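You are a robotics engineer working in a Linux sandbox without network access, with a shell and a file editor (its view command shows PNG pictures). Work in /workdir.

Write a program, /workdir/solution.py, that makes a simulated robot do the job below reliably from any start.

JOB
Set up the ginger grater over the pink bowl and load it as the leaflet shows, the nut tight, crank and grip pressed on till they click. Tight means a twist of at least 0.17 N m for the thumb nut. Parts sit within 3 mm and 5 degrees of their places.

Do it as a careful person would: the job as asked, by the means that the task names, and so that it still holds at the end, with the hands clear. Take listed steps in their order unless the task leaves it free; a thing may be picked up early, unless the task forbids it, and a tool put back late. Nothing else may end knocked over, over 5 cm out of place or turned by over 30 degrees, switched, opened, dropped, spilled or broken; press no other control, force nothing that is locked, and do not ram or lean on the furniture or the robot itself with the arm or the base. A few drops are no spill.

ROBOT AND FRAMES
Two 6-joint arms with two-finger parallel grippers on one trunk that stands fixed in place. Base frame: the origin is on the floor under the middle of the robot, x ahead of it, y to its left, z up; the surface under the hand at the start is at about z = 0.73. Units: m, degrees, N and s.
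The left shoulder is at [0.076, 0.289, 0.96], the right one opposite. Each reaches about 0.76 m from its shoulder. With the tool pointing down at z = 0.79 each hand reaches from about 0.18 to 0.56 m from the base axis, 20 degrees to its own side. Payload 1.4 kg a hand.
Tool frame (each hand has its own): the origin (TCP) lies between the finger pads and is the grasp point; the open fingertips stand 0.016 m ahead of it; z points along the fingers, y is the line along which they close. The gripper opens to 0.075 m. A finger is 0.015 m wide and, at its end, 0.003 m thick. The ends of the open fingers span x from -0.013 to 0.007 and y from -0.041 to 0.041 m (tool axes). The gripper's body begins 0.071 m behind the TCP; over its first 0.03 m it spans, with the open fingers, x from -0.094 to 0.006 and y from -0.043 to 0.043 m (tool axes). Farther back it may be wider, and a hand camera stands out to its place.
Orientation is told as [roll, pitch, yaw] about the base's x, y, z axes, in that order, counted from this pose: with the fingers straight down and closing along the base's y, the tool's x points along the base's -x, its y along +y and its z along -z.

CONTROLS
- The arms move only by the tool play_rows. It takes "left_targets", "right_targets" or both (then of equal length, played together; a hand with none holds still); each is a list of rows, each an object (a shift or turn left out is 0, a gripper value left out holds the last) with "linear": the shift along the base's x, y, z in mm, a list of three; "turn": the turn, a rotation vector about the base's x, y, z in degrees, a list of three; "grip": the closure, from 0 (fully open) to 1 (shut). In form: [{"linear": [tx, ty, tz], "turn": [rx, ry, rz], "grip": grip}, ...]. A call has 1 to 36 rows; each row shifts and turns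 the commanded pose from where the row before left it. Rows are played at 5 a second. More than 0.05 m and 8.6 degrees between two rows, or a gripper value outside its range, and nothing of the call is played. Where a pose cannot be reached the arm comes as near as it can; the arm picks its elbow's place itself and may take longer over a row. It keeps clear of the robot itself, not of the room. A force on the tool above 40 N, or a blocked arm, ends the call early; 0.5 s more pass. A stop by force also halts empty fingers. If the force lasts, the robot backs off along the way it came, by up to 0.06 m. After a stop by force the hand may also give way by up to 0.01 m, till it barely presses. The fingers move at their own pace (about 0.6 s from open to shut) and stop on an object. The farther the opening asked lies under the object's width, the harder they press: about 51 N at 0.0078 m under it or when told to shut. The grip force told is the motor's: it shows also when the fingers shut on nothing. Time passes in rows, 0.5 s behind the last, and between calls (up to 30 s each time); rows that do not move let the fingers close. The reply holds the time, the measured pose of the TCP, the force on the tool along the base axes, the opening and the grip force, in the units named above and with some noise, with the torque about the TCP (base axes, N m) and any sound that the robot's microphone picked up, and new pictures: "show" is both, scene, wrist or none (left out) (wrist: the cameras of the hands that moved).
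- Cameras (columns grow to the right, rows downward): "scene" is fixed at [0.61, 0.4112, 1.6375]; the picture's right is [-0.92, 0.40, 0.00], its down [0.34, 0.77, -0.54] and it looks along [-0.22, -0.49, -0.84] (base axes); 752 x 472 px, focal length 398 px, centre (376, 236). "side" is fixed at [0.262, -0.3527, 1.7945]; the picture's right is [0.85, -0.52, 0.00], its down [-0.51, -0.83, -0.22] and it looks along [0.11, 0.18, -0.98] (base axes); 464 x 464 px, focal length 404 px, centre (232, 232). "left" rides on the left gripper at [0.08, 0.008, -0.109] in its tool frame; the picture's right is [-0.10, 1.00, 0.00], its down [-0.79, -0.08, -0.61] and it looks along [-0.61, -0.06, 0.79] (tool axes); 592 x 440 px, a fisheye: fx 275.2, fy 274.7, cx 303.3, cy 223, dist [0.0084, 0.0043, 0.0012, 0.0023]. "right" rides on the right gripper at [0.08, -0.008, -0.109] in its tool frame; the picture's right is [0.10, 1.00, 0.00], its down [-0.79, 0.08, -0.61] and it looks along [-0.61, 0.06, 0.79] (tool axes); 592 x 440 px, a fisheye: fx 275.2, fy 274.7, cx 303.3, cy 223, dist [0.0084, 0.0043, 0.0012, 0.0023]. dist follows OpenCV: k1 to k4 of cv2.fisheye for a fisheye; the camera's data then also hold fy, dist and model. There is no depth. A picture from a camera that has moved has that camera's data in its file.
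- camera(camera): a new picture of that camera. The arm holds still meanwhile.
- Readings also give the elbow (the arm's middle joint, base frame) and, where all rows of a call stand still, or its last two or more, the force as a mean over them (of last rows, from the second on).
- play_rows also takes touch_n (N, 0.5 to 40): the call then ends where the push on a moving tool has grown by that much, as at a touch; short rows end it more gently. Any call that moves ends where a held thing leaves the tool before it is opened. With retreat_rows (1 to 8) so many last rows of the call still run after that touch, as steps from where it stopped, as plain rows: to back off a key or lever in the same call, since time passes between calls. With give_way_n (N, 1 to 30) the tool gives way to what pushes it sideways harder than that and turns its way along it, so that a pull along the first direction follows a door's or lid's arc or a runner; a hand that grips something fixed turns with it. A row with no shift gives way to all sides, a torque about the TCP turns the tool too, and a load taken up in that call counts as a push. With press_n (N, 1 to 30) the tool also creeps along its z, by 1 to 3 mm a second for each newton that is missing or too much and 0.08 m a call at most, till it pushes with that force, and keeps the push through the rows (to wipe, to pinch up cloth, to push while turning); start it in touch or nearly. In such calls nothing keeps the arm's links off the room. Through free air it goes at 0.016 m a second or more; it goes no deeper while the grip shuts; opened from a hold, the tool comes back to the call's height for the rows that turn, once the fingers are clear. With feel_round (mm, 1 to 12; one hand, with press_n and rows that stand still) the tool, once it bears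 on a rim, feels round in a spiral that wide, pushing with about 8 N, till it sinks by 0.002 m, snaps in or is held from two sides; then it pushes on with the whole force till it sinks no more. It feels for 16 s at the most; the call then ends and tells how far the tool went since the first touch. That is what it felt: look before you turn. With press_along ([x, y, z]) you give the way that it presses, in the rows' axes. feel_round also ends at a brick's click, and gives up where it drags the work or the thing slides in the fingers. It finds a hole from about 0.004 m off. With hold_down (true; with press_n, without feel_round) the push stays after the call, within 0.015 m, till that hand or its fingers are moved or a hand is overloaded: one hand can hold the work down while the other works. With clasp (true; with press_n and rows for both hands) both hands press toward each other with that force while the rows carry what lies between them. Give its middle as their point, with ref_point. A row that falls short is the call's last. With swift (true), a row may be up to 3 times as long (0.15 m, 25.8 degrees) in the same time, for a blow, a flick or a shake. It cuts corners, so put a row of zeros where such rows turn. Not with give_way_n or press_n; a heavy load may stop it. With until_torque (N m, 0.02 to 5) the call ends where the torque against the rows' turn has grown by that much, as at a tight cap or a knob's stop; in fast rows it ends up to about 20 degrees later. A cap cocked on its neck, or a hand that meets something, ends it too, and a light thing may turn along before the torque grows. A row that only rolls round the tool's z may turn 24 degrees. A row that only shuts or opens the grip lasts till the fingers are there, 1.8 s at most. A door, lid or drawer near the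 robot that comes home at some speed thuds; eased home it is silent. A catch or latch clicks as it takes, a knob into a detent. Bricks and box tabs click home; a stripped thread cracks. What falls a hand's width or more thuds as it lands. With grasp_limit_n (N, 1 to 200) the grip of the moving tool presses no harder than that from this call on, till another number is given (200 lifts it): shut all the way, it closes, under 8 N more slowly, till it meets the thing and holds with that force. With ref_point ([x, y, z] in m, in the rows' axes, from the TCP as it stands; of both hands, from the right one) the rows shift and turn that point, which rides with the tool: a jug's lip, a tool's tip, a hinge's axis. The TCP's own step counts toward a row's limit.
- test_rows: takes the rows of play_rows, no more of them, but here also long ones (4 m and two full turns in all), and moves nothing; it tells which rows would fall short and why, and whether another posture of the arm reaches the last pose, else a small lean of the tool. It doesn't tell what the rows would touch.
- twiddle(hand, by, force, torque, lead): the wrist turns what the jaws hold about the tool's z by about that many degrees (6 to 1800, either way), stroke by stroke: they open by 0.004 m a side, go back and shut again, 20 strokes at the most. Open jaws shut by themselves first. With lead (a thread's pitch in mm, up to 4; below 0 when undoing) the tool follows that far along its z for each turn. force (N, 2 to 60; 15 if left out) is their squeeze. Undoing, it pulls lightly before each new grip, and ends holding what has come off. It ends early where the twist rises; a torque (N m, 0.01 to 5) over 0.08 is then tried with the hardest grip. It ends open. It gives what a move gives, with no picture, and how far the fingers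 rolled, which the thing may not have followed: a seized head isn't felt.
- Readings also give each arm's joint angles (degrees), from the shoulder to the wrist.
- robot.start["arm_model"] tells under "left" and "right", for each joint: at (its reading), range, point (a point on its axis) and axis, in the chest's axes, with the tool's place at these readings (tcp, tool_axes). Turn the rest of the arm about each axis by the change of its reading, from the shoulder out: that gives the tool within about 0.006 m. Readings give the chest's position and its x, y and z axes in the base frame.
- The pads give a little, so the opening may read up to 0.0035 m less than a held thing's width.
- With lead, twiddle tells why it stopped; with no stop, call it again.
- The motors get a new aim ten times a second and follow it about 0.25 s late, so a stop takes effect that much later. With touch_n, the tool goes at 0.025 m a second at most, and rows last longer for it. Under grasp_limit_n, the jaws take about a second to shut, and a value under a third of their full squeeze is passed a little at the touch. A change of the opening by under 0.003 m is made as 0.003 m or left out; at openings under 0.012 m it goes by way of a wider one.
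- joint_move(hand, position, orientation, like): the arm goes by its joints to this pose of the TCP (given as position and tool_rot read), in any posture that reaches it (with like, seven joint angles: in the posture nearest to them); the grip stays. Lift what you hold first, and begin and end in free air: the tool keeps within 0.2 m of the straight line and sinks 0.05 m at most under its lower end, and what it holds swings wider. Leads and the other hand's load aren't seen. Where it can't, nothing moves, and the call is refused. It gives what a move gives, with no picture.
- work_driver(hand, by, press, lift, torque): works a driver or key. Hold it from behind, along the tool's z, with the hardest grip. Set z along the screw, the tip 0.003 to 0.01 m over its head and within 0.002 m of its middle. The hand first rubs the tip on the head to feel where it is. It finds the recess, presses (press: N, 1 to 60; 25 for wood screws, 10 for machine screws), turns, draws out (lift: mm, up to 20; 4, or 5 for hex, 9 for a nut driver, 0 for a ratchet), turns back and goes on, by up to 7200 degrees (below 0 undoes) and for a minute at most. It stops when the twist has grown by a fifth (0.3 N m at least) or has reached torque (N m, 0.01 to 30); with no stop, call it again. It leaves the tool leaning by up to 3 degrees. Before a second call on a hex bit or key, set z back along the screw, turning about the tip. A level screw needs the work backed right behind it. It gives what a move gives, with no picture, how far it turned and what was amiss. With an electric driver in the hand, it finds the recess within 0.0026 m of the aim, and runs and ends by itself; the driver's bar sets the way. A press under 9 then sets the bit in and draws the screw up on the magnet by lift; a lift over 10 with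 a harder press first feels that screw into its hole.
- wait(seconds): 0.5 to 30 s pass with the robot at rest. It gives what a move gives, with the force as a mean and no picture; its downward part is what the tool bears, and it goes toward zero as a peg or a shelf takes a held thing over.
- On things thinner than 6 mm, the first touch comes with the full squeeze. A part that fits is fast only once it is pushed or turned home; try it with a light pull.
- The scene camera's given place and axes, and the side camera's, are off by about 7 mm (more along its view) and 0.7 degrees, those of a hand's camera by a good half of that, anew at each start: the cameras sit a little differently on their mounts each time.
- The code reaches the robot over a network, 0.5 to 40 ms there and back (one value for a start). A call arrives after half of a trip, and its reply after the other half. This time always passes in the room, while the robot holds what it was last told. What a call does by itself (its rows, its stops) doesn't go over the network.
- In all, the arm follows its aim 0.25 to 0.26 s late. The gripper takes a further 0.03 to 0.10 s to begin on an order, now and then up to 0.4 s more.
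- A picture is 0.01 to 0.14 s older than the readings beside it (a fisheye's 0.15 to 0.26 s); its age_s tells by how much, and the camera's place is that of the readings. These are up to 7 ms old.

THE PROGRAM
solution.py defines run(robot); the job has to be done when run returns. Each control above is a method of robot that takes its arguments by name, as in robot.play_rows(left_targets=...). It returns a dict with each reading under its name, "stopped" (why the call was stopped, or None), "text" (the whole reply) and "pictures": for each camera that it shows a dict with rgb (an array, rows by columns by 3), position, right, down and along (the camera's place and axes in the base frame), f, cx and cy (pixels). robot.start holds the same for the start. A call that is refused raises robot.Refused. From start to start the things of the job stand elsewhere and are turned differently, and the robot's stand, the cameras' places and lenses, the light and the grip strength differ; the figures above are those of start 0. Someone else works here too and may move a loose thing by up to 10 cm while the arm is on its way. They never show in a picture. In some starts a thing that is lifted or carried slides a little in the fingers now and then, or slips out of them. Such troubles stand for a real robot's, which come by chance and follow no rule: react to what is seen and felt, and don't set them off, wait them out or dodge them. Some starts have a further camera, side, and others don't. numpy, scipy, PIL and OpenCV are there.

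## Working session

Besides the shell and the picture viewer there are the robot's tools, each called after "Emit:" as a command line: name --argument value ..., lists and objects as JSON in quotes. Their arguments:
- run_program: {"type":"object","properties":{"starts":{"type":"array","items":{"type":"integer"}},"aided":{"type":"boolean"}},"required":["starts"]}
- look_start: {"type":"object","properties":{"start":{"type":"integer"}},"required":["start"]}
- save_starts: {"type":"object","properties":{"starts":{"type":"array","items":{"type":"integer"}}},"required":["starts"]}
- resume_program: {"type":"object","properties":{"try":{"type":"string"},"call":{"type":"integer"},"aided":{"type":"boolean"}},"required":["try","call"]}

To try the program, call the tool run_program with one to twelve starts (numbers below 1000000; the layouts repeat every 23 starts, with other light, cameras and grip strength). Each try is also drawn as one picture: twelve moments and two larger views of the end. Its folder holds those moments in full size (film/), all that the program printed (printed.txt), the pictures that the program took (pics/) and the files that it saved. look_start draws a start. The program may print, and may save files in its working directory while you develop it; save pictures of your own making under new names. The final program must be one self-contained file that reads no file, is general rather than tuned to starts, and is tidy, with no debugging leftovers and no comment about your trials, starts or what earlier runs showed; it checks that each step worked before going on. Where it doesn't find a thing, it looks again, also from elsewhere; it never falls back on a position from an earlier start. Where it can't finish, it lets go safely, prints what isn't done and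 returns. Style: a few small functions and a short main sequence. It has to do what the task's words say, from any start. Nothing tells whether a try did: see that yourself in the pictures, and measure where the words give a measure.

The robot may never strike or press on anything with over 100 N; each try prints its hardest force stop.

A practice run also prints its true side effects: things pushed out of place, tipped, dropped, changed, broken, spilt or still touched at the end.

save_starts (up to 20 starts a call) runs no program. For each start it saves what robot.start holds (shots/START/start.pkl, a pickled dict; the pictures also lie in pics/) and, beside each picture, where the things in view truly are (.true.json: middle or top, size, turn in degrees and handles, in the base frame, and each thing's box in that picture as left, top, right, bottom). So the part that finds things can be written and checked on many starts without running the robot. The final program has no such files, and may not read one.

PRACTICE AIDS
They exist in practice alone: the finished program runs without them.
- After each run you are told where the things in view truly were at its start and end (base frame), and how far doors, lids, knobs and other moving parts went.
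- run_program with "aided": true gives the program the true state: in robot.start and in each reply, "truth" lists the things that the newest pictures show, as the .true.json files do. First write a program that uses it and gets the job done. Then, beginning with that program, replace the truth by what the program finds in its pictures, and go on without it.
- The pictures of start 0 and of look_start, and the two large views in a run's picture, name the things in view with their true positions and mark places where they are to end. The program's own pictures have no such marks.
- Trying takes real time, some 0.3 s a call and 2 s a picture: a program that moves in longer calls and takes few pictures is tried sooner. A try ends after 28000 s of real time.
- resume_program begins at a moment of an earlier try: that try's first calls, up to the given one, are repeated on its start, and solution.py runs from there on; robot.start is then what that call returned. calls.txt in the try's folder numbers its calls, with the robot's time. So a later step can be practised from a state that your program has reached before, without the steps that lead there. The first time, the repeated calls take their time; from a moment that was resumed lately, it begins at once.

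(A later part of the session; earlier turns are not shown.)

```bash
cd /workdir && for f in dev/load.py dev/d_base.py dev/d_hous.py dev/d_more.py dev/d_more2.py dev/d_fing2.py dev/e_arm.py dev/e_arm2.py dev/layouts.py dev/gather.py; do echo "#### $f"; cat $f; done
```

```text
#### dev/load.py
import glob,pickle,sys,time,os,json
_src=''.join(open(f).read() for f in sorted(glob.glob('/workdir/src/[0-8]*.py')))
open('/tmp/_lib.py','w').write(_src)
exec(compile(_src,'/tmp/_lib.py','exec'))
np.set_printoptions(precision=2,suppress=True,linewidth=170)
def sheet(ims,w,f='/workdir/v/a.png'):
    ims=list(ims)
    while len(ims)%w: ims.append(np.zeros_like(ims[0]))
    cv2.imwrite(f,np.vstack([np.hstack(ims[i:i+w]) for i in range(0,len(ims),w)]))
def overlay(view,items,n=500,pad=8,gamma=.7,roi=None,blockers=(),text=''):
    px=[visible_lines(view,g,p,blockers)[1] for g,p in items]
    a=np.vstack(px) if roi is None else roi
    if len(a)==0: a=np.array([[0,0],[591,439.]])
    c=(a.min(0)+a.max(0))/2; s=(a.max(0)-a.min(0)).max()+2*pad; k=n/s
    M=np.array([[-k,0,n/2+k*c[0]],[0,-k,n/2+k*c[1]]])
    im=cv2.warpAffine(view.rgb,M,(n,n),flags=cv2.INTER_CUBIC).astype(np.float32)
    im=np.ascontiguousarray((np.clip(im/max(np.percentile(im,99.5),1),0,1)**gamma*255).astype(np.uint8)[...,::-1])
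    for q,col in zip(px,[(0,255,0),(255,255,0),(255,0,0),(0,255,255)]*5):
        for u in q@M[:,:2].T+M[:,2]: cv2.circle(im,(int(u[0]*16),int(u[1]*16)),14,col,-1,cv2.LINE_AA,4)
    cv2.putText(im,text,(3,14),0,.45,(255,60,0),1,cv2.LINE_AA)
    return im
def pics(run): return pickle.load(open(glob.glob(f'/workdir/runs/{run}/pics.pkl')[0],'rb'))
def tru(p,name):
    t=[t for t in p['truth'] if name in t['name']]
    return t[-1] if t else None
#### dev/d_base.py
from dims import *
def base(h=14,f=2.5,rx=-38,rr=33,rt=2,rz=1,px=60,py=30,sx=60,sy=-52,pr=4,sr=3,ph=27,sh=31,z0=4,w=70):
    return Shape([box((-100,100),(-w,w),(z0,h),f),lathe([(h,pr),(ph-1.5,pr),(ph,pr-1.5)],shift(px,py),(1,)),lathe([(h,sr),(sh,sr)],shift(sx,sy))],marks=[ring(shift(rx,0,h+rz),rr,rt)])
if __name__=='__main__':
  for gam in (1,1.5,2.2):
    P=pics('008*')[0:44:2]+pics('007*')[33:36]+pics('004*')[1:3]; S=base(); V=[];Q=[]
    for p in P:
        p=dict(p); p['rgb']=(p['rgb']/255.)**gam*255
        v=View(p); g=inv(v.pose)@tpose(tru(p,'base'))
        f=fit(v,[(S,EYE)],g,[30]*3+[8]*3,search=30,reaches=(10,6,3,2)); V.append(v); Q.append(f.pose)
    D=defaults(base)
    D,Q=bundle(base,D,V,Q,[k for k in D if k!='sh'])
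    if gam==1:
        S=base(**D)
        sheet([overlay(V[i],[([(S,EYE)],Q[i])],n=700) for i in (3,24)],2)
#### dev/d_hous.py
from gather import *
def housing(L=39.5,az=52,R=30,r=26,hr=8,ew=5,cx0=-37,cx1=34,cw=21,top=97,wall=3,ledge=84,lx=29,ly=15,sx0=-14,sx1=23,sw=17,ch=12,so=10.3):
    A=shift(z=az)@X; sm=(sx0+sx1)/2; cm=(cx0+cx1)/2
    return Shape([lathe([(-L,R),(L,R)],A),box((cx0,cx1),(-cw,cw),(az+15,top)),box((sx0,sx1),(-sw,sw),(0,21))],
      [lathe([(-L,r),(L-ew,r)],A),lathe([(L-ew,hr),(L,hr)],A),box((cx0+wall,cx1-wall),(wall-cw,cw-wall),(ledge,top)),box((cm-lx,cm+lx),(-ly,ly),(az,ledge)),
       wedge(((sm-ch,sm+ch),(-ch,ch),0),((sm-so,sm+so),(-so,so),2)),box((sm-so,sm+so),(-so,so),(2,18))])
if __name__=='__main__':
    it=[held_view('011*',i,9,'housing') for i in range(10,17)]+[table_view('011*',i,'housing') for i in (8,9)]+[table_view('004*',i,'housing') for i in range(9,13)]
    measure(housing,it,['top','R'],show=[2,3,4,5,6],n=300,w=5,search=80)
#### dev/d_more.py
from gather import *
def column(fw=18,fl=53,ft=8,fc=6,h1=41,h2=-41,r1=4.4,r2=3.5,py=11,px=16,pw=15,ph=52,f=1.5,tx=10,ty=10,top=70,c=1.5):
    return Shape([slab((-fw,fw),(-fl,fl),(0,ft),fc),box((-px,px),(py-pw,py+pw),(ft,ph),f),box((-tx,tx),(py-ty,py+ty),(ph,top-c)),wedge(((-tx,tx),(py-ty,py+ty),top-c),((c-tx,tx-c),(py-ty+c,py+ty-c),top))],
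      [lathe([(0,r1),(ft,r1)],shift(y=h1)),lathe([(0,r2),(ft,r2)],shift(y=h2))])
def drum(R=28.5,ri=24,c=-38.5,r=25,e0=31,e1=34.5,j=8,j1=44.5,s=5.5,L=58.5,ch=1.2):
    return Shape([lathe([(-L,R),(c,R)]),lathe([(c,r),(e1,r)]),lathe([(e1,j),(j1,j)]),box((-s,s),(-s,s),(j1,L-ch)),wedge(((-s,s),(-s,s),L-ch),((ch-s,s-ch),(ch-s,s-ch),L))],[lathe([(-L,ri),(e0,ri)],creases=(0,))],[ring(shift(z=e0),r)])
def pusher(a=28,b=13.4,h=50,c=1.5,f=1,kr=10,k0=57,nr=6,top=69,kc=1.5):
    return Shape([box((-a,a),(-b,b),(c,h),f),wedge(((c-a,a-c),(c-b,b-c),0),((-a,a),(-b,b),c)),lathe([(h,nr),(k0,nr)]),lathe([(k0,kr),(top-kc,kr),(top,kr-kc)],creases=(0,2))])
lying=lambda t:shift(*np.array(t['centre'])*1000)@turn('z',t['yaw'])@turn('y',-90)
if __name__=='__main__':
    out=[]
    it=[held_view('007*',i,9,'column') for i in (10,11,12,14,15)]+[table_view('007*',i,'column') for i in (8,9)]+[table_view('005*',i,'column') for i in (3,4)]+[table_view('004*',i,'column') for i in range(5,9)]
    measure(column,it,['top','fl'],show=[0,1,2,3,-1],n=300,w=5,search=60); out.append(cv2.imread('../v/a.png'))
    print(tru(pics('007*')[17],'grating'))
    it=[held_view('007*',i,17,'grating',lying) for i in (18,19,20,21,22)]+[table_view('007*',i,'grating',lying) for i in (16,17,24,25,26)]+[table_view('005*',i,'grating',lying) for i in (38,39)]
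    measure(drum,it,['L','R'],show=[0,1,3,4,7],n=300,w=5,search=60); out.append(cv2.imread('../v/a.png'))
    it=[held_view('011*',i,19,'pusher') for i in (20,21,22,24,25,26)]+[table_view('011*',i,'pusher') for i in (18,19)]+[table_view('004*',i,'pusher') for i in range(29,33)]
    measure(pusher,it,['top','a'],show=[0,1,2,6,-1],n=300,w=5,search=60); out.append(cv2.imread('../v/a.png'))
    cv2.imwrite('../v/a.png',np.vstack(out))
#### dev/d_more2.py
from gather import *
def drum(R=28.5,ri=22.5,c=-37.5,r=25.2,e0=32,e1=34.5,j=7.7,j1=44,s=5.3,L=58.5):
    return Shape([lathe([(-L,R),(c,R)]),lathe([(c,r),(e1,r)]),lathe([(e1,j),(j1,j)]),box((-s,s),(-s,s),(j1,L))],[lathe([(-L,ri),(e0,ri)],creases=(0,))],[ring(shift(z=e0),r)])
def pusher(a=28,b=13.4,h=47,c=2,kr=13,k0=56,k1=64,nr=8,top=69,kt=8):
    return Shape([box((-a,a),(-b,b),(c,h-c)),wedge(((c-a,a-c),(c-b,b-c),0),((-a,a),(-b,b),c)),wedge(((-a,a),(-b,b),h-c),((c-a,a-c),(c-b,b-c),h)),lathe([(h,nr),(k0,kr),(k1,kr),(top,kt)],creases=(1,2))])
def nut(b=7.5,h=6.5,R=12,top=19,r=3):
    return Shape([lathe([(0,b),(h,b)]),lathe([(h,R),(top,R)])],[lathe([(0,r),(top,r)])])
def crank(hw=12,hh=18,a0=.3,a1=14,aw=9,L=55,pr=4,top=30,so=5.6,ch=7):
    return Shape([box((-hw,hw),(-hw,hw),(0,hh)),box((hw,L),(-aw,aw),(a0,a1)),lathe([(a0,aw),(a1,aw)],shift(L)),lathe([(a1,pr),(top,pr)],shift(L))],[wedge(((-ch,ch),(-ch,ch),0),((-so,so),(-so,so),1.5)),box((-so,so),(-so,so),(1.5,13))])
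def grip(r0=11.8,h1=16,h2=26,r2=12.4,top=33,r3=9.5,hr=4.3,ch=5.8):
    return Shape([lathe([(0,r0),(h1,r0),(h2,r2),(top,r3)],creases=(0,2,3))],[lathe([(0,ch),(1.5,hr)]),lathe([(1.5,hr),(15,hr)],creases=())])
def hopper(a=32,b=17.5,top=56,w=2.5):
    S=Shape([box((-a,a),(-b,b),(0,top))],[box((w-a,a-w),(w-b,b-w),(0,top))]); return S
def ginger(r=11.5,r0=11.5,top=36): return Shape([lathe([(0,r0),(top,r)])])
def bowl(top=60,R=63.5,rc=14,zc=48,rt=47):
    return Shape([lathe([(0,28),(10,39),(22,49),(38,55),(top,R)],creases=(4,))],marks=[ring(shift(z=zc),rc,rt)[56:]]) if 0 else bw(top,R,rc,zc,rt)
def bw(top,R,rc,zc,rt):
    S=Shape([lathe([(0,28),(10,39),(22,49),(38,55),(top,R)])]); m=ring(shift(z=zc),25,rt); m[:,:2]*=rc/25; m[:,9]=3
    S.lines=np.vstack([ring(shift(z=top),R),m[m[:,8]==SIDE]]); return S
SIDE=1
mid=lambda t:shift(*np.array(t['centre'])*1000)@turn('z',t['yaw'])
def at_mid(S,R): return lambda t:mid(t)@R@shift(*-S.middle)
out=[]
def go(name):
    if name=='drum':
        ly=at_mid(drum(),turn('y',-90)); it=[held_view('007*',i,17,'grating',ly) for i in (18,19,20,21,22)]+[table_view('007*',i,'grating',ly) for i in (16,17,24,25,26)]+[table_view('005*',i,'grating',ly) for i in (38,39)]
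        return measure(drum,it,['L','R'],search=60,tries=4,alts=[turn('x',a) for a in (0,90,180,270)],keep=.55)
    if name=='pusher':
        return measure(pusher,[held_view('011*',i,19,'pusher') for i in (20,21,22,24,25,26)]+[table_view('011*',i,'pusher') for i in (18,19)]+[table_view('004*',i,'pusher') for i in range(29,33)],['top','a'],search=60,keep=.5)
    if name=='nut':
        return measure(nut,[held_view('005*',i,7,'nut') for i in (8,9,11,12,13)]+[table_view('005*',i,'nut') for i in (6,7)]+[table_view('004*',i,'nut') for i in range(13,17)],['top'],search=80)
    if name=='crank':
        ly=at_mid(crank(),turn('x',90))
        return measure(crank,[held_view('005*',i,15,'grater crank',ly) for i in (16,18,19,20,21)]+[table_view('005*',i,'grater crank',ly) for i in (14,15)]+[table_view('004*',i,'grater crank',ly) for i in range(17,21)],['hw'],search=60,tries=5,alts=[EYE,turn('x',180),turn('y',180),turn('z',180)],keep=.5,rounds=2)
    if name=='grip':
        ly=at_mid(grip(),turn('y',90))
        return measure(grip,[held_view('005*',i,23,'grip',ly) for i in (24,25,27,28,29)]+[table_view('005*',i,'grip',ly) for i in (22,23)]+[table_view('004*',i,'grip',ly) for i in range(21,25)],['top'],search=70,tries=5,alts=[turn('x',a) for a in (0,90,180,270)])
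    if name=='hopper':
        return measure(hopper,[held_view('005*',i,31,'hopper') for i in (32,33,35,36)]+[table_view('005*',i,'hopper') for i in (30,31)]+[table_view('004*',i,'hopper') for i in range(25,29)],['top'],keep=.4,search=60)
    if name=='ginger':
        return measure(ginger,[table_view('007*',i,'ginger') for i in (30,31,32)],['top'],sr=1)
    if name=='bowl':
        return measure(bowl,[table_view('007*',i,'bowl') for i in (27,28,29,30,31,24,25,26)],['top','R'],sr=2,keep=.5)
cv2.imwrite('../v/'+sys.argv[1],np.vstack([go(n) for n in sys.argv[2:]]))
#### dev/d_fing2.py
from dims import *
def finger(zt=15,xe=7,x0=-5,t0=2.4,z1=-11,t1=6.7,x2=-50,t2=17.5,e2=7,i0=-.2,i2=1):
    k=(zt-z1)/(zt+40); m=lambda a,b:a+(b-a)*k
    a,b,c=((x0,xe),(i0,t0),zt),((m(x0,x2),m(xe,e2)),(m(i0,i2),t1),z1),((x2,e2),(i2,t2),-40)
    S=Shape([wedge(b,a),wedge(c,b)]); S.lines=S.lines[S.lines[:,2]>-39.9]; return S
M=np.diag([1.,-1,1,1])
def two(w): return [shift(y=w/2),M@shift(y=w/2)]
if __name__=='__main__':
  D=defaults(finger)
  own=[]
  for i in range(0,40):
        s=pickle.load(open(f'../shots/{i}/start.pkl','rb'))
        own+=[dict(s['pictures'][h],cam=h,read=s) for h in HANDS]
  own+=pics('008*')[0:44:4]
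  for it in range(2):
    S=finger(**D); V=[];Q=[];PL=[];PR=[]
    for p in pics('011*')[:3]:
        v=View(p); g=inv(v.pose)@toolpose(p['read'],'right'); pl=two(75)
        f=max((fit(v,[(S,q) for q in pl],shift(z=dz)@g@from_step(np.r_[0,0,0,np.random.default_rng(k).normal(0,4,3)]),[30]*3+[8]*3,search=40,reaches=(10,6,3,2)) for k,dz in enumerate([-20,-10,0,10,20]*2)),key=lambda f:f.score); V+=[v]*4; Q+=[f.pose]*4; PL+=[pl]*4; PR+=[None]*4
    for p in own:
        v=View(p); g=inv(v.pose)@toolpose(p['read'],p['cam']); pl=two(p['read'][p['cam']+'_width']*1000)
        f=max((fit(v,[(S,q) for q in pl],shift(z=dz)@g,[5]*3+[.5]*3,search=24,reaches=(8,4,2)) for dz in (-6,0,6)),key=lambda f:f.score); V.append(v); Q.append(f.pose); PL.append(pl); PR.append((g,np.array([2.5,2.5,4]+[.2]*3)*(1 if 'tag' not in p else np.array([5,5,5,1,1,1])))); del v.edge_ways
    D,Q=bundle(finger,D,V,Q,places=PL,prior=PR,reaches=(3,2,2,2))
    E=np.array([to_step(q@inv(pr[0])) for q,pr in zip(Q,PR) if pr]); print(E[:80].mean(0),E[:80].std(0))
  print(np.c_[E[80:],[p['read'][p['cam']+'_width']*1000 for p in own[80:]],[(q[:3,3]-pr[0][:3,3]) for q,pr in zip(Q[-11:],PR[-11:])]])
  print([ (h,to_step(inv(toolpose(own[i]['read'],h))@View(own[i]).pose)) for i,h in zip(range(6),HANDS*3)])
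#### dev/e_arm.py
from d_fing2 import *
from d_base import base
import lib0
FD=dict(zt=12.5,xe=7.7,x0=-5.6,t0=1.75,z1=-14.5,t1=6.3,x2=-48.6,t2=16.7,e2=8.5,i0=-.7,i2=1.1)
NOM={'left':from_step([80.2,7.94,-108.6,-28.45,-31.37,91.77]),'right':from_step([80.1,-7.85,-108.6,-30.56,-27.72,81.11])}
F=finger(**FD); B=base(h=15.65,f=5.79,rx=-39,rr=34.8,rt=2.3,rz=.75,sy=-52.2,sr=2.8,ph=28.2,z0=4,w=69.9)
def mount(P,h):
    p=[p for p in P if p['cam']==h and p['read'][h+'_width']>.07][0]
    v=View(p); g=inv(NOM[h]); pl=two(p['read'][h+'_width']*1000)
    return inv(max((fit(v,[(F,q) for q in pl],shift(z=dz)@g,[5]*3+[.4]*3,search=24,reaches=(8,4,2,2)) for dz in (-6,0,6)),key=lambda f:f.score).pose)
if __name__=='__main__':
    P=pics('008*'); out=[]
    for h in HANDS:
        Mo=mount(P,h)
        for p in P:
            if p['cam']!=h: continue
            v=View(p); T=toolpose(p['read'],h); W=tpose(tru(p,'base')); v.blockers=[(F,inv(Mo)@q) for q in two(p['read'][h+'_width']*1000)]
            f=fit(v,[(B,EYE)],inv(T@Mo)@W,[30]*3+[8]*3,search=30,reaches=(10,6,3,2,2))
            Tt=W@inv(f.pose)@inv(Mo)
            q=lib0.ik(h,T[:3,3]/1000,T[:3,:3]); qt=lib0.ik(h,Tt[:3,3]/1000,Tt[:3,:3])
            print(h[0],f'{f.score:.2f}',(Tt-T)[:3,3].round(1),to_step(Tt@inv(T))[3:].round(1),q.round(0),(qt-q).round(1))
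            out.append((h,T,f.pose,f.information,Mo,W,p['read']))
    pickle.dump(out,open('/tmp/arm.pkl','wb'))
#### dev/e_arm2.py
from dims import *
import lib0
from scipy.optimize import least_squares
out=pickle.load(open('/tmp/arm.pkl','rb'))
N=np.eye(4); N[:3,:3]=lib0.N
def chain(h,q):
    F=[shift(60,300 if h=='left' else -300,960)@turn('z',q[0])]
    F+=[F[-1]@shift(20)@turn('y',q[1])]; F+=[F[-1]@shift(z=264)@turn('y',q[2]-90)]; F+=[F[-1]@shift(245,0,60)@turn('y',q[3])]
    F+=[F[-1]@shift(74)@turn('z',q[4])]; F+=[F[-1]@turn('x',q[5])]
    return F+[F[-1]@N@shift(44,0,166.3)]
AX=[2,1,1,1,2,0]
def grav(h,q):
    F=chain(h,q); ms=[(1,1.2,(0,0,130)),(2,.85,(120,0,50)),(3,.45,(55,0,0)),(4,.35,(20,0,0)),(5,.55,(80,0,0))]
    return np.array([sum(np.cross(at(F[k],c)-F[j][:3,3],[0,0,-9.81*m])@F[j][:3,AX[j]] for k,m,c in ms if k>=j)/1000 for j in range(6)])
for h in HANDS:
  D=[o for o in out if o[0]==h][:22]; Qs=[lib0.ik(h,o[1][:3,3]/1000,o[1][:3,:3]) for o in D]; G=[grav(h,q) for q in Qs]
  print(h,'joint read vs ik',np.std([np.array(o[6][h+'_joint angles'])[[0,1,3,4,5,6]]*[-1 if h=='left' else 1,1,1,1,1,1]-q for o,q in zip(D,Qs)],0))
  for name,sg in dict(off=[0,0,0,0,0],base=[0,0,0,1,0],comp=[1,0,0,0,0],back=[0,1,0,0,0],gear=[0,0,1,0,0],tool=[0,0,0,0,1],basetool=[0,0,0,1,1],basecomp=[1,0,0,1,0],baseback=[0,1,0,1,0],all=[1,1,1,1,1]).items():
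    s=np.r_[[3]*6,[.5,.5,1.5,.01,.01,.4],[.7]*3+[.2]*3,np.array([.3,.3,.3,2,2,2])*sg[0],[.5*sg[1]]*6,[.02*sg[2]]*6,np.array([3,3,3,.5,.5,.5])*sg[3],np.array([3,3,3,1,1,1])*sg[4]]+1e-9
    def errs(x):
        x=x*s; E=[]
        for o,q,g in zip(D,Qs,G):
            T=from_step(x[36:42])@chain(h,q+x[:6]+x[18:24]*g+x[24:30]*np.tanh(g/.05)+x[30:36]*(q-np.mean(Qs,0)))[-1]@from_step(x[42:48])
            E.append((T,o[5]@from_step(x[6:12]),o[4]@from_step(x[12:18])))
        return E
    def res(x):
        r=[np.linalg.solve(np.linalg.cholesky(np.linalg.inv(o[3])*4+np.diag([.3**2]*3+[.1**2]*3)),to_step(inv(o[2])@inv(T@Mo)@W)) for o,(T,W,Mo) in zip(D,errs(x))]
        return np.r_[np.ravel(r),x]
    x=np.zeros(48)
    for it in range(6):
        r=res(x); J=np.array([(res(x+d)-r)*1e3 for d in np.eye(48)*1e-3]).T; w=1/np.sqrt(1+(r/2)**2); w[-48:]=1
        x-=np.linalg.solve(J.T*w@J,J.T*w@r)
    e=np.array([to_step(inv(o[2])@inv(T@Mo)@W) for o,(T,W,Mo) in zip(D,errs(x))])
    print(name,f'{(res(x)**2).sum():.0f}','rms obj',np.sqrt((e**2).mean(0)).round(2)); 
    if name in('base','all'): print((x*s).reshape(-1,6).round(2))
#### dev/layouts.py
import json,glob,cv2,numpy as np,pickle
def truth(i):
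    d={}
    for f in sorted(glob.glob(f'/workdir/shots/{i}/pics/*.true.json')):
        for t in json.load(open(f))['things']:
            d[(t['name'],tuple(t['centre']))]=t
    return list(d.values())
if __name__=='__main__':
    ims=[]
    for i in range(24):
        S=230; im=np.full((200,330,3),255,np.uint8)
        f=lambda x,y:(int(160-y*S),int(215-x*S))
        T=truth(i)
        for t in T:
            c=t['centre']; s=t['size']; a=np.radians(t['yaw'])
            if t['name']=='grating drum': s=[.117,.057]
            pts=[f(c[0]+np.cos(a)*u*s[0]/2-np.sin(a)*v*s[1]/2,c[1]+np.sin(a)*u*s[0]/2+np.cos(a)*v*s[1]/2) for u,v in((1,1),(1,-1),(-1,-1),(-1,1))]
            cv2.polylines(im,[np.array(pts)],True,(0,0,200))
            if 'base' in t['name'] or 'hous' in t['name']: cv2.line(im,pts[0],pts[1],(255,0,0),2)
            cv2.putText(im,t['name'].split()[-1][:3],f(c[0],c[1]+.03),0,0.33,(0,0,0))
        for y in(.3,-.3): cv2.circle(im,f(.06,y),int(.55*S),(0,200,0))
        cv2.putText(im,str(i),(2,14),0,.5,(0,0,0)); im[0]=0; im[:,0]=0
        ims.append(im)
        s=pickle.load(open(f'/workdir/shots/{i}/start.pkl','rb'))
        print(i,len(T),s['left_position'],s['right_position'],s['chest position'][2],[(t['name'],t['centre'],t['yaw']) for t in T if t['name'].split()[-1] not in 'bowl column housing drum hopper chunk pusher nut crank grip cradle'.split()],{(t['name'][-5:],t['tilt']) for t in T if t['tilt']})
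    cv2.imwrite('/workdir/v/a.png',np.vstack([np.hstack(ims[i:i+4]) for i in range(0,24,4)]))
#### dev/gather.py
from e_arm import *
from functools import lru_cache
pics=lru_cache(None)(pics)
@lru_cache(None)
def mnt(run,h):
    st=glob.glob(f'/workdir/runs/{run}')[0].split('start')[1]; s=pickle.load(open(f'/workdir/shots/{st}/start.pkl','rb'))
    return mount([dict(s['pictures'][h],cam=h,read=s)],h)
def cam(run,i):
    p=pics(run)[i]; h=p['cam']; v=View(p); Mo=mnt(run,h); v.pose=toolpose(p['read'],h)@Mo
    v.blockers=[(F,inv(Mo)@q) for q in two(p['read'][h+'_width']*1000)]; return p,v
def table_view(run,i,name,tp=tpose):
    p,v=cam(run,i); ts=[t for t in p['truth'] if name in t['name']]
    return v,min((inv(v.pose)@tp(t) for t in ts),key=lambda g:norm(g[:2,3]-[0,-40])),[]
def held_view(run,i,iat,name,tp=tpose):
    p,v=cam(run,i); a=pics(run)[iat]; h=a['cam']; rel=inv(toolpose(a['read'],h))@tp(tru(a,name))
    g=inv(v.pose)@toolpose(p['read'],h)@rel
    return v,g,[] if p['cam']==h else [(F,inv(rel)@q) for q in two(p['read'][h+'_width']*1000)]
def start(S,items,tries=12,sr=5,search=40,alts=(EYE,)):
    V=[];Q=[];sc=[]; rng=np.random.default_rng(0)
    for v,g,bl in items:
        c=shift(*S.middle)
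        f=max((fit(v,[(S,EYE)],shift(z=rng.normal(0,8)*(k>0))@g@c@a@from_step(np.r_[0,0,0,rng.normal(0,sr,3)*(k>0)])@inv(c),[20]*3+[8]*3,search=search,reaches=(8,5,3,2)) for k in range(tries) for a in alts),key=lambda f:f.support*f.score)
        V.append(v);Q.append(f.pose);sc.append(f.score*(f.support>8))
    return V,Q,np.array(sc)
def measure(fn,items,fixed=(),n=300,tries=12,keep=.6,rounds=1,**kw):
    D=defaults(fn)
    for r in range(rounds):
        V,Q,sc=start(fn(**D),items,tries,**kw); ok=np.flatnonzero(sc>keep); print(fn.__name__,sc.round(2))
        V=[V[i] for i in ok]; D,Q=bundle(fn,D,V,[Q[i] for i in ok],[k for k in D if k not in fixed],verbose=r==rounds-1); S=fn(**D)
    return np.hstack([overlay(V[i],[([(S,EYE)],Q[i])],n=n,gamma=.55,text=str(ok[i])) for i in np.linspace(0,len(V)-1,5).round().astype(int)])
X=turn('y',90)
```

```bash
cd /workdir && cat dev/lib0.py; echo ------; sed -n '/def run/,$p' solution.py; ls start0/pics; ls v | head -50
```

```text
import numpy as np, pickle, time
from scipy.spatial.transform import Rotation as Rot
np.set_printoptions(precision=4,suppress=True,linewidth=170)
R0=np.diag([-1.,1,-1])
N=np.array([[0,0,1.],[0,1,0],[-1,0,0]])
SH={'left':np.array([.06,.3,.96]),'right':np.array([.06,-.3,.96])}
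def rot(ax,a): return Rot.from_euler(ax,a,degrees=True).as_matrix()
def rpy(r,p,y): return rot('xyz',[r,p,y])@R0
def ik(h,p,R):
    W=np.array(p)-R@[.044,0,.1663]-SH[h]
    a1=np.degrees(np.arctan2(W[1],W[0]))
    pit,a5,a6=Rot.from_matrix(rot('z',-a1)@R@N.T).as_euler('YZX',degrees=True)
    r=np.hypot(W[0],W[1])-.02-.074*np.cos(np.radians(pit)); z=W[2]+.074*np.sin(np.radians(pit))
    L1,L2=.264,np.hypot(.245,.06)
    c=(r*r+z*z-L1*L1-L2*L2)/(2*L1*L2)
    if abs(c)>1: return None
    e=np.arccos(c); a2=np.degrees(np.arctan2(r,z)-np.arctan2(L2*np.sin(e),L1+L2*np.cos(e)))
    a3=np.degrees(e)+13.76
    return np.array([a1,a2,a3,pit-a2-a3+90,a5,a6])
def ok(h,p,R):
    q=ik(h,p,R)
    return q is not None and -80<q[1]<112 and 28<q[2]<168 and abs(q[3])<84 and abs(q[4])<80 and abs(q[5])<113
def azi(h,p): return np.degrees(np.arctan2(p[1]-SH[h][1],p[0]-SH[h][0]))
def tool(h,p,tilt,roll,side=0):
    return rot('z',azi(h,p))@rot('y',-tilt)@rot('x',side)@rot('z',roll)@R0
class B:
    def __init__(s,robot):
        s.r=robot; s.last=robot.start; s.pics=[]; s.truth={}
        s.note(robot.start)
    def note(s,r):
        for t in r.get('truth') or []: s.truth[t['name']]=t
    def pose(s,h):
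        return np.array(s.last[h+'_position']), rpy(*s.last[h+'_tool_rot'])
    def pic(s,h,tag=''):
        r=s.r.camera(camera=h); p=r['pictures'][h]; s.note(r)
        p.update(tag=tag,cam=h,truth=r.get('truth'),read={k:v for k,v in s.last.items() if k not in('pictures','truth','arm_model')}); s.pics.append(p); return p
    def save(s): pickle.dump(s.pics,open('pics.pkl','wb'))
    def rows(s,h,rows,**kw):
        s.last=s.r.play_rows(**{h+'_targets':rows},**kw); return s.last
    def go(s,h,p,R,grip=None,step=0.03,astep=7,still=0,**kw):
        p0,Rc=s.pose(h)
        d=np.array(p)-p0; w=Rot.from_matrix(R@Rc.T).as_rotvec(degrees=True)
        n=int(max(1,np.ceil(np.linalg.norm(d)/step),np.ceil(np.linalg.norm(w)/astep)))
        rows=[dict(linear=list(d/n*1000),turn=list(w/n)) for i in range(n)]+[{} for i in range(still)]
        if grip is not None: rows[0]['grip']=grip
        for i in range(0,len(rows),36):
            s.rows(h,rows[i:i+36],**kw)
            if s.last['stopped']: break
        p1,R1=s.pose(h)
        print('go',h,np.round(p,4),'err',np.round((p1-p)*1000,1),np.round(Rot.from_matrix(R1@R.T).as_rotvec(degrees=True),1),s.last['stopped'],s.last[h+'_contact_force'],s.last[h+'_width'],s.last['t'])
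        return s.last
    def goj(s,h,p,R,grip=None,still=0):
        q0=ik(h,*s.pose(h)); q1=ik(h,p,R)
        n=int(max(1,np.ceil(np.abs(q1-q0).max()/4.5)))
        P=[fk(h,q0+(q1-q0)*i/n) for i in range(n+1)]
        rows=[dict(linear=list((b[0]-a[0])*1000),turn=list(Rot.from_matrix(b[1]@a[1].T).as_rotvec(degrees=True))) for a,b in zip(P,P[1:])]
        out=[]
        for r in rows:
            k=int(np.ceil(max(np.linalg.norm(r['linear'])/45,np.linalg.norm(r['turn'])/8.4,.01)))
            out+=[dict(linear=[x/k for x in r['linear']],turn=[x/k for x in r['turn']]) for _ in range(k)]
        rows=out+[{} for i in range(still)]
        if grip is not None: rows[0]['grip']=grip
        for i in range(0,len(rows),36):
            s.rows(h,rows[i:i+36])
            if s.last['stopped']: break
        p1,R1=s.pose(h)
        print('goj',h,np.round(p,4),'err',np.round((p1-p)*1000,1),np.round(Rot.from_matrix(R1@R.T).as_rotvec(degrees=True),1),s.last['stopped'],s.last[h+'_contact_force'],s.last[h+'_width'],s.last['t'])
        if np.linalg.norm(p1-p)>.015: print(s.last['text'])
def fk(h,q):
    a1,a2,a3,a4,a5,a6=q; Z=rot('z',a1)
    W=np.array([.02,0,0])+rot('y',a2)@[0,0,.264]+rot('y',a2+a3-90)@[.245,0,.06]+rot('y',a2+a3-90+a4)@[.074,0,0]
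    R=Z@rot('YZX',[a2+a3-90+a4,a5,a6])@N
    return SH[h]+Z@W+R@[.044,0,.1663],R
def spheres(p,R,w):
    S=[[-.003-.02*t,s*(w/2+.002+.02*t),.012-.072*t,.008+.018*t] for t in (0,.25,.5,.75,1) for s in(1,-1)]+[[-.044,0,-.1,.06],[-.044,0,-.17,.06],[.08,0,-.115,.028],[.03,0,-.14,.02]]
    S=np.array(S); S[:,:3]=S[:,:3]@R.T+p; return S
def gap(A,B): return (np.linalg.norm(A[:,None,:3]-B[None,:,:3],axis=2)-A[:,None,3]-B[None,:,3]).min()
K=np.array([80,80,80,10,10,10.])
def jac(h,q):
    p,R=fk(h,q); J=np.zeros((6,6))
    for j in range(6):
        d=np.zeros(6); d[j]=.01; p1,R1=fk(h,q+d)
        J[:3,j]=(p1-p)/np.radians(.01); J[3:,j]=Rot.from_matrix(R1@R.T).as_rotvec()/np.radians(.01)
    return J
def loaded(h,p,R,F,at=(0,0,.012)):
    q=ik(h,p,R); w=np.r_[F,np.cross(R@at,F)]
    return fk(h,q+np.degrees(jac(h,q).T@w/K))
class C(B):
    def __init__(s,robot):
        B.__init__(s,robot); s.cmd={h:s.pose(h) for h in SH}
    def rows(s,h,rows,**kw):
        p,R=s.cmd[h]
        for r in rows:
            p=p+np.array(r.get('linear',[0,0,0]))/1000; R=Rot.from_rotvec(r.get('turn',[0,0,0]),degrees=True).as_matrix()@R
        s.cmd[h]=(p,R); r=B.rows(s,h,rows,**kw)
        if r['stopped']: s.cmd[h]=s.pose(h)
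        return r
    def path(s,h,poses,step=.01,astep=4,still=2,**kw):
        rows=[]; a=s.cmd[h]
        for b in poses:
            d=b[0]-a[0]; w=Rot.from_matrix(b[1]@a[1].T).as_rotvec(degrees=True); a=b
            n=int(max(1,np.ceil(np.linalg.norm(d)/step),np.ceil(np.linalg.norm(w)/astep)))
            rows+=[dict(linear=list(d/n*1000),turn=list(w/n))]*n
        rows+=[{}]*still
        for i in range(0,len(rows),36):
            if s.rows(h,rows[i:i+36],**kw)['stopped']: break
def rep(b,h,tag):
    r=b.last; p,R=b.pose(h); q=ik(h,p,R); qc=ik(h,*b.cmd[h])
    w=-np.linalg.solve(jac(h,q).T,K*np.radians(qc-q))
    print(tag,r[h+'_position'],r[h+'_tool_rot'],'F',r.get(h+'_mean force',r[h+'_contact_force']),r[h+'_torque'],'model',w.round(2),r[h+'_width'],r['stopped'],[l for l in r['text'].split('\n') if not l.startswith(('left','right','chest','t:','stopped'))])
------
def run(robot):
    H=list(SHOULDER); aim={h:rd(robot.start,h) for h in H}; log=[]
    def go(goal,tag,still=1):
        n=int(max(abs(goal[h]-aim[h]).max() for h in H)//2.5+1); kw={}
        for h in H:
            P=links(h,np.linspace(aim[h],goal[h],n+1))[-1]
            kw[h+'_targets']=[dict(linear=list((b-a)[:3,3]),turn=list(to_step(b@inv(a))[3:])) for a,b in zip(P,P[1:])]+[{}]*still; aim[h]=goal[h]
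        r=robot.play_rows(**kw); log.append((tag,r['t'],{h:(aim[h],rd(r,h),r[h+'_contact_force'],r[h+'_torque']) for h in H}))
    go({h:np.array([0,20,85,60,0,0.]) for h in H},'home')
    for d in [2,1,0,0]+[-.15]*8+[-1,0,0]+[.15]*8+[1,-3,3]:
        go({h:aim[h]+d*np.array([1,1,-1,1,1,1]) for h in H},d)
    for k in range(2):
      for a in (1.2,-2,1.4,-1,.6,-.2):
        go({h:aim[h]+a*np.array([1,1,-1,1,1,1]) for h in H},'w',0)
    pickle.dump(log,open('log.pkl','wb'))
000_left.json
000_left.png
000_right.json
000_right.png
000_scene.json
000_scene.png
000_side.json
000_side.png
a.png
b.png
```

View /workdir/start0/pics/000_scene.png

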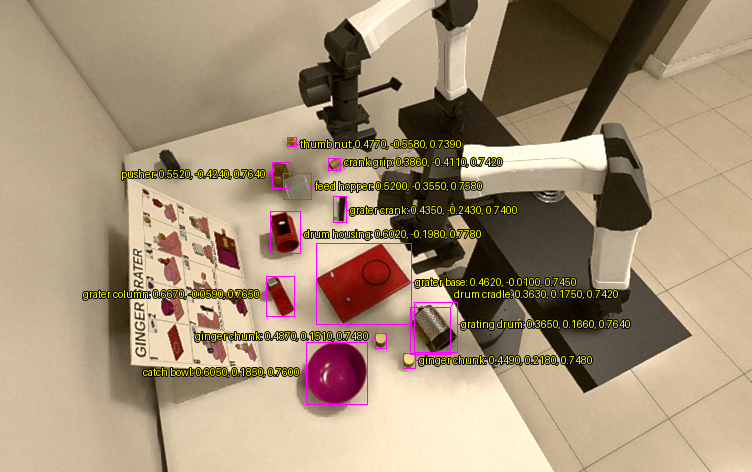

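```bash
cd /workdir/dev && python layouts.py | cut -c1-220
```

```text
0 13 [0.3225, 0.0877, 0.9495] [0.3444, -0.2758, 0.9491] 0.96 [('grater base', [0.462, -0.01, 0.745], 8.0)] {('crank', 90), (' grip', 89), (' drum', 91)}
1 13 [0.3104, 0.2422, 0.97] [0.2834, -0.4285, 0.9846] 0.96 [('grater base', [0.328, 0.068, 0.745], -91.0)] {('crank', 90), (' grip', 89), (' drum', 91)}
2 13 [0.2737, 0.0134, 0.9497] [0.3122, -0.2408, 0.9492] 0.96 [('grater base', [0.379, -0.07, 0.745], 27.0)] {('crank', 90), (' grip', 89), (' drum', 91)}
3 13 [0.2733, 0.013, 0.9776] [0.3286, -0.3321, 0.9493] 0.96 [('grater base', [0.529, -0.121, 0.745], 172.0)] {('crank', 90), (' grip', 89), (' drum', 91)}
4 14 [0.3441, 0.1919, 0.9489] [0.3105, -0.1161, 0.9485] 0.9601 [('grater base', [0.313, -0.03, 0.745], -119.0), ('leaflet', [0.717, -0.062, 0.863], -90.0)] {('crank', 90), (' grip', 89), (' drum', 91)}
5 13 [0.3471, 0.1881, 0.9489] [0.3132, -0.1149, 0.9802] 0.96 [('grater base', [0.484, 0.081, 0.745], -74.0)] {('crank', 90), (' grip', 89), (' drum', 91)}
6 13 [0.2615, 0.4585, 0.9914] [0.2586, -0.4651, 0.9839] 0.9602 [('grater base', [0.476, 0.113, 0.745], -11.0)] {('crank', 90), (' grip', 89), (' drum', 91)}
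7 13 [0.2633, 0.0721, 1.0073] [0.3572, -0.1668, 0.9489] 0.96 [('grater base', [0.459, -0.043, 0.745], -14.0)] {('crank', 90), (' grip', 89), (' drum', 91)}
8 12 [0.3802, 0.4396, 0.9475] [0.3209, -0.3101, 0.9986] 0.9601 [('grater base', [0.587, -0.201, 0.745], 44.0)] {('crank', 90), (' grip', 89), (' drum', 91)}
9 13 [0.2596, 0.4671, 1.0142] [0.359, -0.1624, 0.9486] 0.96 [('grater base', [0.479, 0.054, 0.745], 15.0)] {('crank', 90), (' grip', 89), (' drum', 91)}
10 14 [0.3239, 0.0799, 0.9496] [0.3584, -0.1654, 0.9487] 0.9599 [('grater base', [0.395, -0.021, 0.745], -157.0), ('leaflet', [0.788, -0.096, 0.863], -92.0)] {('crank', 90), (' grip', 89), (' drum', 91)}
11 13 [0.316, 0.1045, 0.9751] [0.2463, -0.4791, 1.0047] 0.9601 [('grater base', [0.423, -0.041, 0.745], -26.0)] {('crank', 90), (' grip', 89), (' drum', 91)}
12 13 [0.2696, 0.0418, 0.9858] [0.2404, -0.602, 0.9497] 0.9599 [('grater base', [0.314, -0.065, 0.745], -139.0)] {('crank', 90), (' grip', 89), (' drum', 91)}
13 13 [0.3863, 0.4354, 0.9451] [0.316, -0.2359, 0.9967] 0.96 [('grater base', [0.372, -0.073, 0.745], -8.0)] {('crank', 90), (' grip', 89), (' drum', 91)}
14 14 [0.3466, 0.1888, 0.9491] [0.2561, -0.092, 1.0071] 0.96 [('grater base', [0.378, 0.079, 0.745], -89.0), ('leaflet', [0.693, 0.051, 0.863], -89.0)] {('crank', 90), (' grip', 89), (' drum', 91)}
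15 12 [0.3024, 0.1415, 0.978] [0.31, -0.1229, 0.9716] 0.96 [('grater base', [0.438, 0.086, 0.745], -152.0)] {('crank', 90), (' grip', 89), (' drum', 91)}
16 13 [0.267, 0.0528, 0.9496] [0.2358, -0.4929, 0.9734] 0.96 [('grater base', [0.484, -0.047, 0.745], 44.0)] {('crank', 90), (' grip', 89), (' drum', 91)}
17 13 [0.3031, 0.1411, 0.9897] [0.3089, -0.1266, 0.9831] 0.9599 [('grater base', [0.58, 0.055, 0.745], 33.0)] {('crank', 90), (' grip', 89), (' drum', 91)}
18 13 [0.2766, 0.1872, 1.0109] [0.2797, -0.4383, 0.9805] 0.96 [('grater base', [0.567, 0.038, 0.745], 84.0)] {('crank', 90), (' grip', 89), (' drum', 91)}
19 13 [0.3088, 0.1245, 0.9823] [0.2985, -0.1499, 0.9832] 0.9599 [('grater base', [0.422, -0.044, 0.745], 4.0)] {('crank', 90), (' grip', 89), (' drum', 91)}
20 13 [0.2811, 0.4327, 0.9813] [0.2941, -0.5613, 0.9501] 0.9601 [('grater base', [0.478, -0.023, 0.745], -99.0)] {('crank', 90), (' grip', 89), (' drum', 91)}
21 13 [0.3131, 0.1124, 0.9817] [0.3282, -0.5217, 0.9487] 0.9598 [('grater base', [0.552, 0.015, 0.745], -74.0)] {('crank', 90), (' grip', 89), (' drum', 91)}
22 13 [0.3233, 0.0883, 0.9489] [0.3489, -0.1841, 0.9488] 0.96 [('grater base', [0.512, 0.019, 0.745], 115.0)] {('crank', 90), (' grip', 89), (' drum', 91)}
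23 13 [0.3695, 0.4586, 0.9489] [0.3177, -0.2318, 0.9491] 0.9598 [('grater base', [0.462, -0.01, 0.745], 8.0)] {('crank', 90), (' grip', 89), (' drum', 91)}
```

View /workdir/v/a.png

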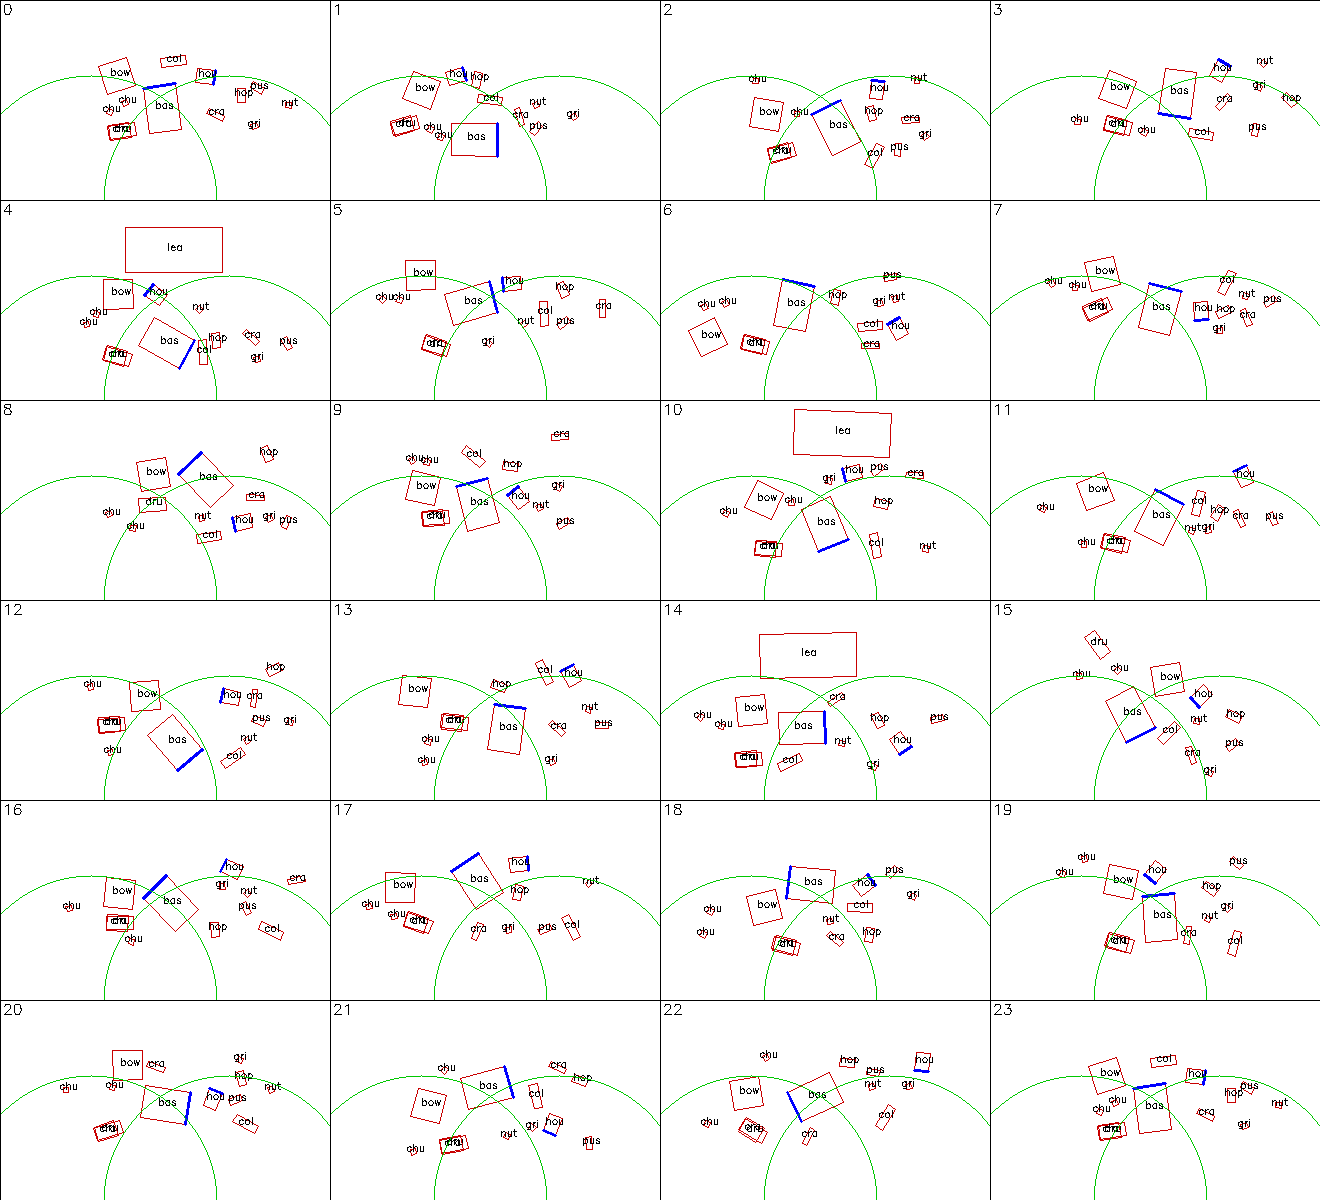

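```bash
cd /workdir && df -h . | tail -1 && ls runs/011_start6 runs/011_start6/pics | head -20 && head -5 runs/011_start6/calls.txt && cat runs/011_start6/pics/$(ls runs/011_start6/pics | grep json | tail -1) | head -c 900; echo; cat runs/009_start1/printed.txt | cut -c1-210 | head -50
```

```text
/dev/vda        252G  2.0G   80G   3% /
runs/011_start6:
calls.txt
film
film.png
pics
pics.pkl
printed.txt
solution.py

runs/011_start6/pics:
000_left.json
000_left.png
000_right.json
000_right.png
000_scene.json
000_scene.png
000_side.json
000_side.png
007_left.json
007_left.png
1 2.2 s play_rows
2 4.1 s play_rows
3 9.5 s play_rows
4 15.8 s play_rows
5 15.9 s camera
{"position": [0.4067, 0.129, 0.9871], "right": [0.4991, 0.1956, -0.8442], "down": [0.5747, 0.6544, 0.4914], "along": [0.6486, -0.7304, 0.2142], "f": 275.2, "cx": 303.3, "cy": 223.0, "fy": 274.7, "dist": [0.0084, 0.0043, 0.0012, 0.0023], "model": "fisheye", "age_s": 0.207}
goj left [0.33 0.4  0.93] err [0.7 0.  0. ] [0.3 0.3 0.3] None [2.1, 0.2, 1.0] 0.0751 2.2
goj right [ 0.33 -0.4   0.93] err [ 0.3 -0.7  0.9] [-0.3  0.4 -0.2] None [2.1, -1.2, 0.5] 0.0751 4.1
goj right [ 0.2709 -0.051   0.85  ] err [-0.3  1.3  1.1] [ 0.9 -0.3  0.3] None [-2.5, -2.5, 0.5] 0.0 7.8
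side [0.271, -0.0489, 0.7526] [0.4, 0.0, 20.0] F [0.27, 0.26, 1.12] [0.03, 0.03, -0.04] model [ 0.89  1.28  1.4  -0.29  0.26  0.03] 0.0 None []
{'stopped': None, 'text': 'every row is in reach', 'every row is in reach': '', 'truth': [{'name': 'grater base', 'centre': [0.328, 0.068, 0.745], 'size': [0.2, 0.14, 0.031], 'yaw': -91.0, 'tilt': 0, 'foot_top_
{'stopped': None, 'text': "right hand would fall short: row 1 (row 1: the arm would meet the robot's body; short by 0.167 m and 0.0 degrees; no clear posture reaches the last pose from here)", 'right hand would
{'stopped': None, 'text': 'right hand would fall short: row 1 (row 1: joint 4 at its end (1 is at the shoulder); short by 0.045 m and 0.0 degrees; no clear posture reaches the last pose from here; it does with 
push5 [0.275, -0.0351, 0.7539] [0.2, -0.3, 19.5] F [-1.38, -8.84, 3.12] [0.02, 0.03, -0.01] model [ 0.73 -7.38  2.32  0.39  0.04 -0.09] 0.0 None []
push10 [0.2751, -0.0336, 0.7539] [0.2, -0.5, 19.3] F [-0.92, -13.19, 3.01] [0.05, -0.02, -0.08] model [  0.68 -11.12   2.17   0.07   0.08  -0.1 ] 0.0 None []
push14 [0.2739, -0.0286, 0.7563] [1.4, -0.5, 19.1] F [-1.01, -15.16, 4.28] [-0.06, -0.06, -0.12] model [  0.28 -14.36   3.1    0.01   0.12  -0.13] 0.0 None []
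push18 [0.2708, -0.0143, 0.7598] [4.4, -0.9, 19.1] F [-2.13, -16.16, 4.22] [-0.19, 0.0, -0.14] model [ -0.92 -15.42   3.69  -0.23   0.11  -0.11] 0.0 None []
push22 [0.2672, 0.0119, 0.7612] [9.8, -2.3, 19.4] F [-4.18, -15.49, 0.04] [-0.17, 0.07, -0.05] model [ -3.03 -14.58   1.15  -0.33  -0.05  -0.09] 0.0 None []
{'name': 'grater base', 'centre': [0.333, 0.104, 0.746], 'size': [0.2, 0.14, 0.031], 'yaw': -100.0, 'tilt': 0, 'foot_top_z': [0.73, 0.761]}
push18 [0.2671, 0.0514, 0.7615] [3.8, 0.2, 19.7] F [-6.05, -18.12, 3.44] [-0.62, 0.09, 0.03] model [ -3.44 -16.32   3.46  -0.17   0.28  -0.03] 0.0 None []
{'name': 'grater base', 'centre': [0.34, 0.135, 0.746], 'size': [0.2, 0.14, 0.031], 'yaw': -107.0, 'tilt': 0, 'foot_top_z': [0.73, 0.761]}
push18 [0.2706, 0.0866, 0.7626] [2.9, 0.1, 19.6] F [-8.48, -19.61, 3.06] [-0.24, 0.12, -0.05] model [ -6.88 -18.25   3.52   0.28  -0.1   -0.15] 0.0 None []
{'name': 'grater base', 'centre': [0.351, 0.163, 0.746], 'size': [0.2, 0.14, 0.031], 'yaw': -112.0, 'tilt': 0, 'foot_top_z': [0.73, 0.761]}
push18 [0.2753, 0.1196, 0.7632] [2.7, 0.6, 19.9] F [-8.04, -16.34, 3.02] [-0.07, 0.02, -0.1] model [-2.46 -9.05  3.43 -1.91  1.4   0.3 ] 0.0 None []
{'name': 'grater base', 'centre': [0.363, 0.188, 0.745], 'size': [0.2, 0.14, 0.031], 'yaw': -118.0, 'tilt': 0, 'foot_top_z': [0.73, 0.761]}
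push18 [0.2824, 0.1488, 0.7633] [1.8, 0.3, 19.7] F [-11.0, -18.46, 3.21] [-0.27, 0.12, 0.0] model [ 4.54  7.76  4.71 -5.84  3.37  0.87] 0.0 None []
{'name': 'grater base', 'centre': [0.375, 0.209, 0.746], 'size': [0.2, 0.14, 0.031], 'yaw': -124.0, 'tilt': 0, 'foot_top_z': [0.73, 0.761]}
free [0.2743, 0.1314, 0.8664] [0.2, -0.1, 19.9] F [-1.06, -1.74, 0.48] [0.02, -0.01, 0.0] model [ 95.71 164.6   54.99 -39.01  20.79   5.5 ] 0.0 None []
```

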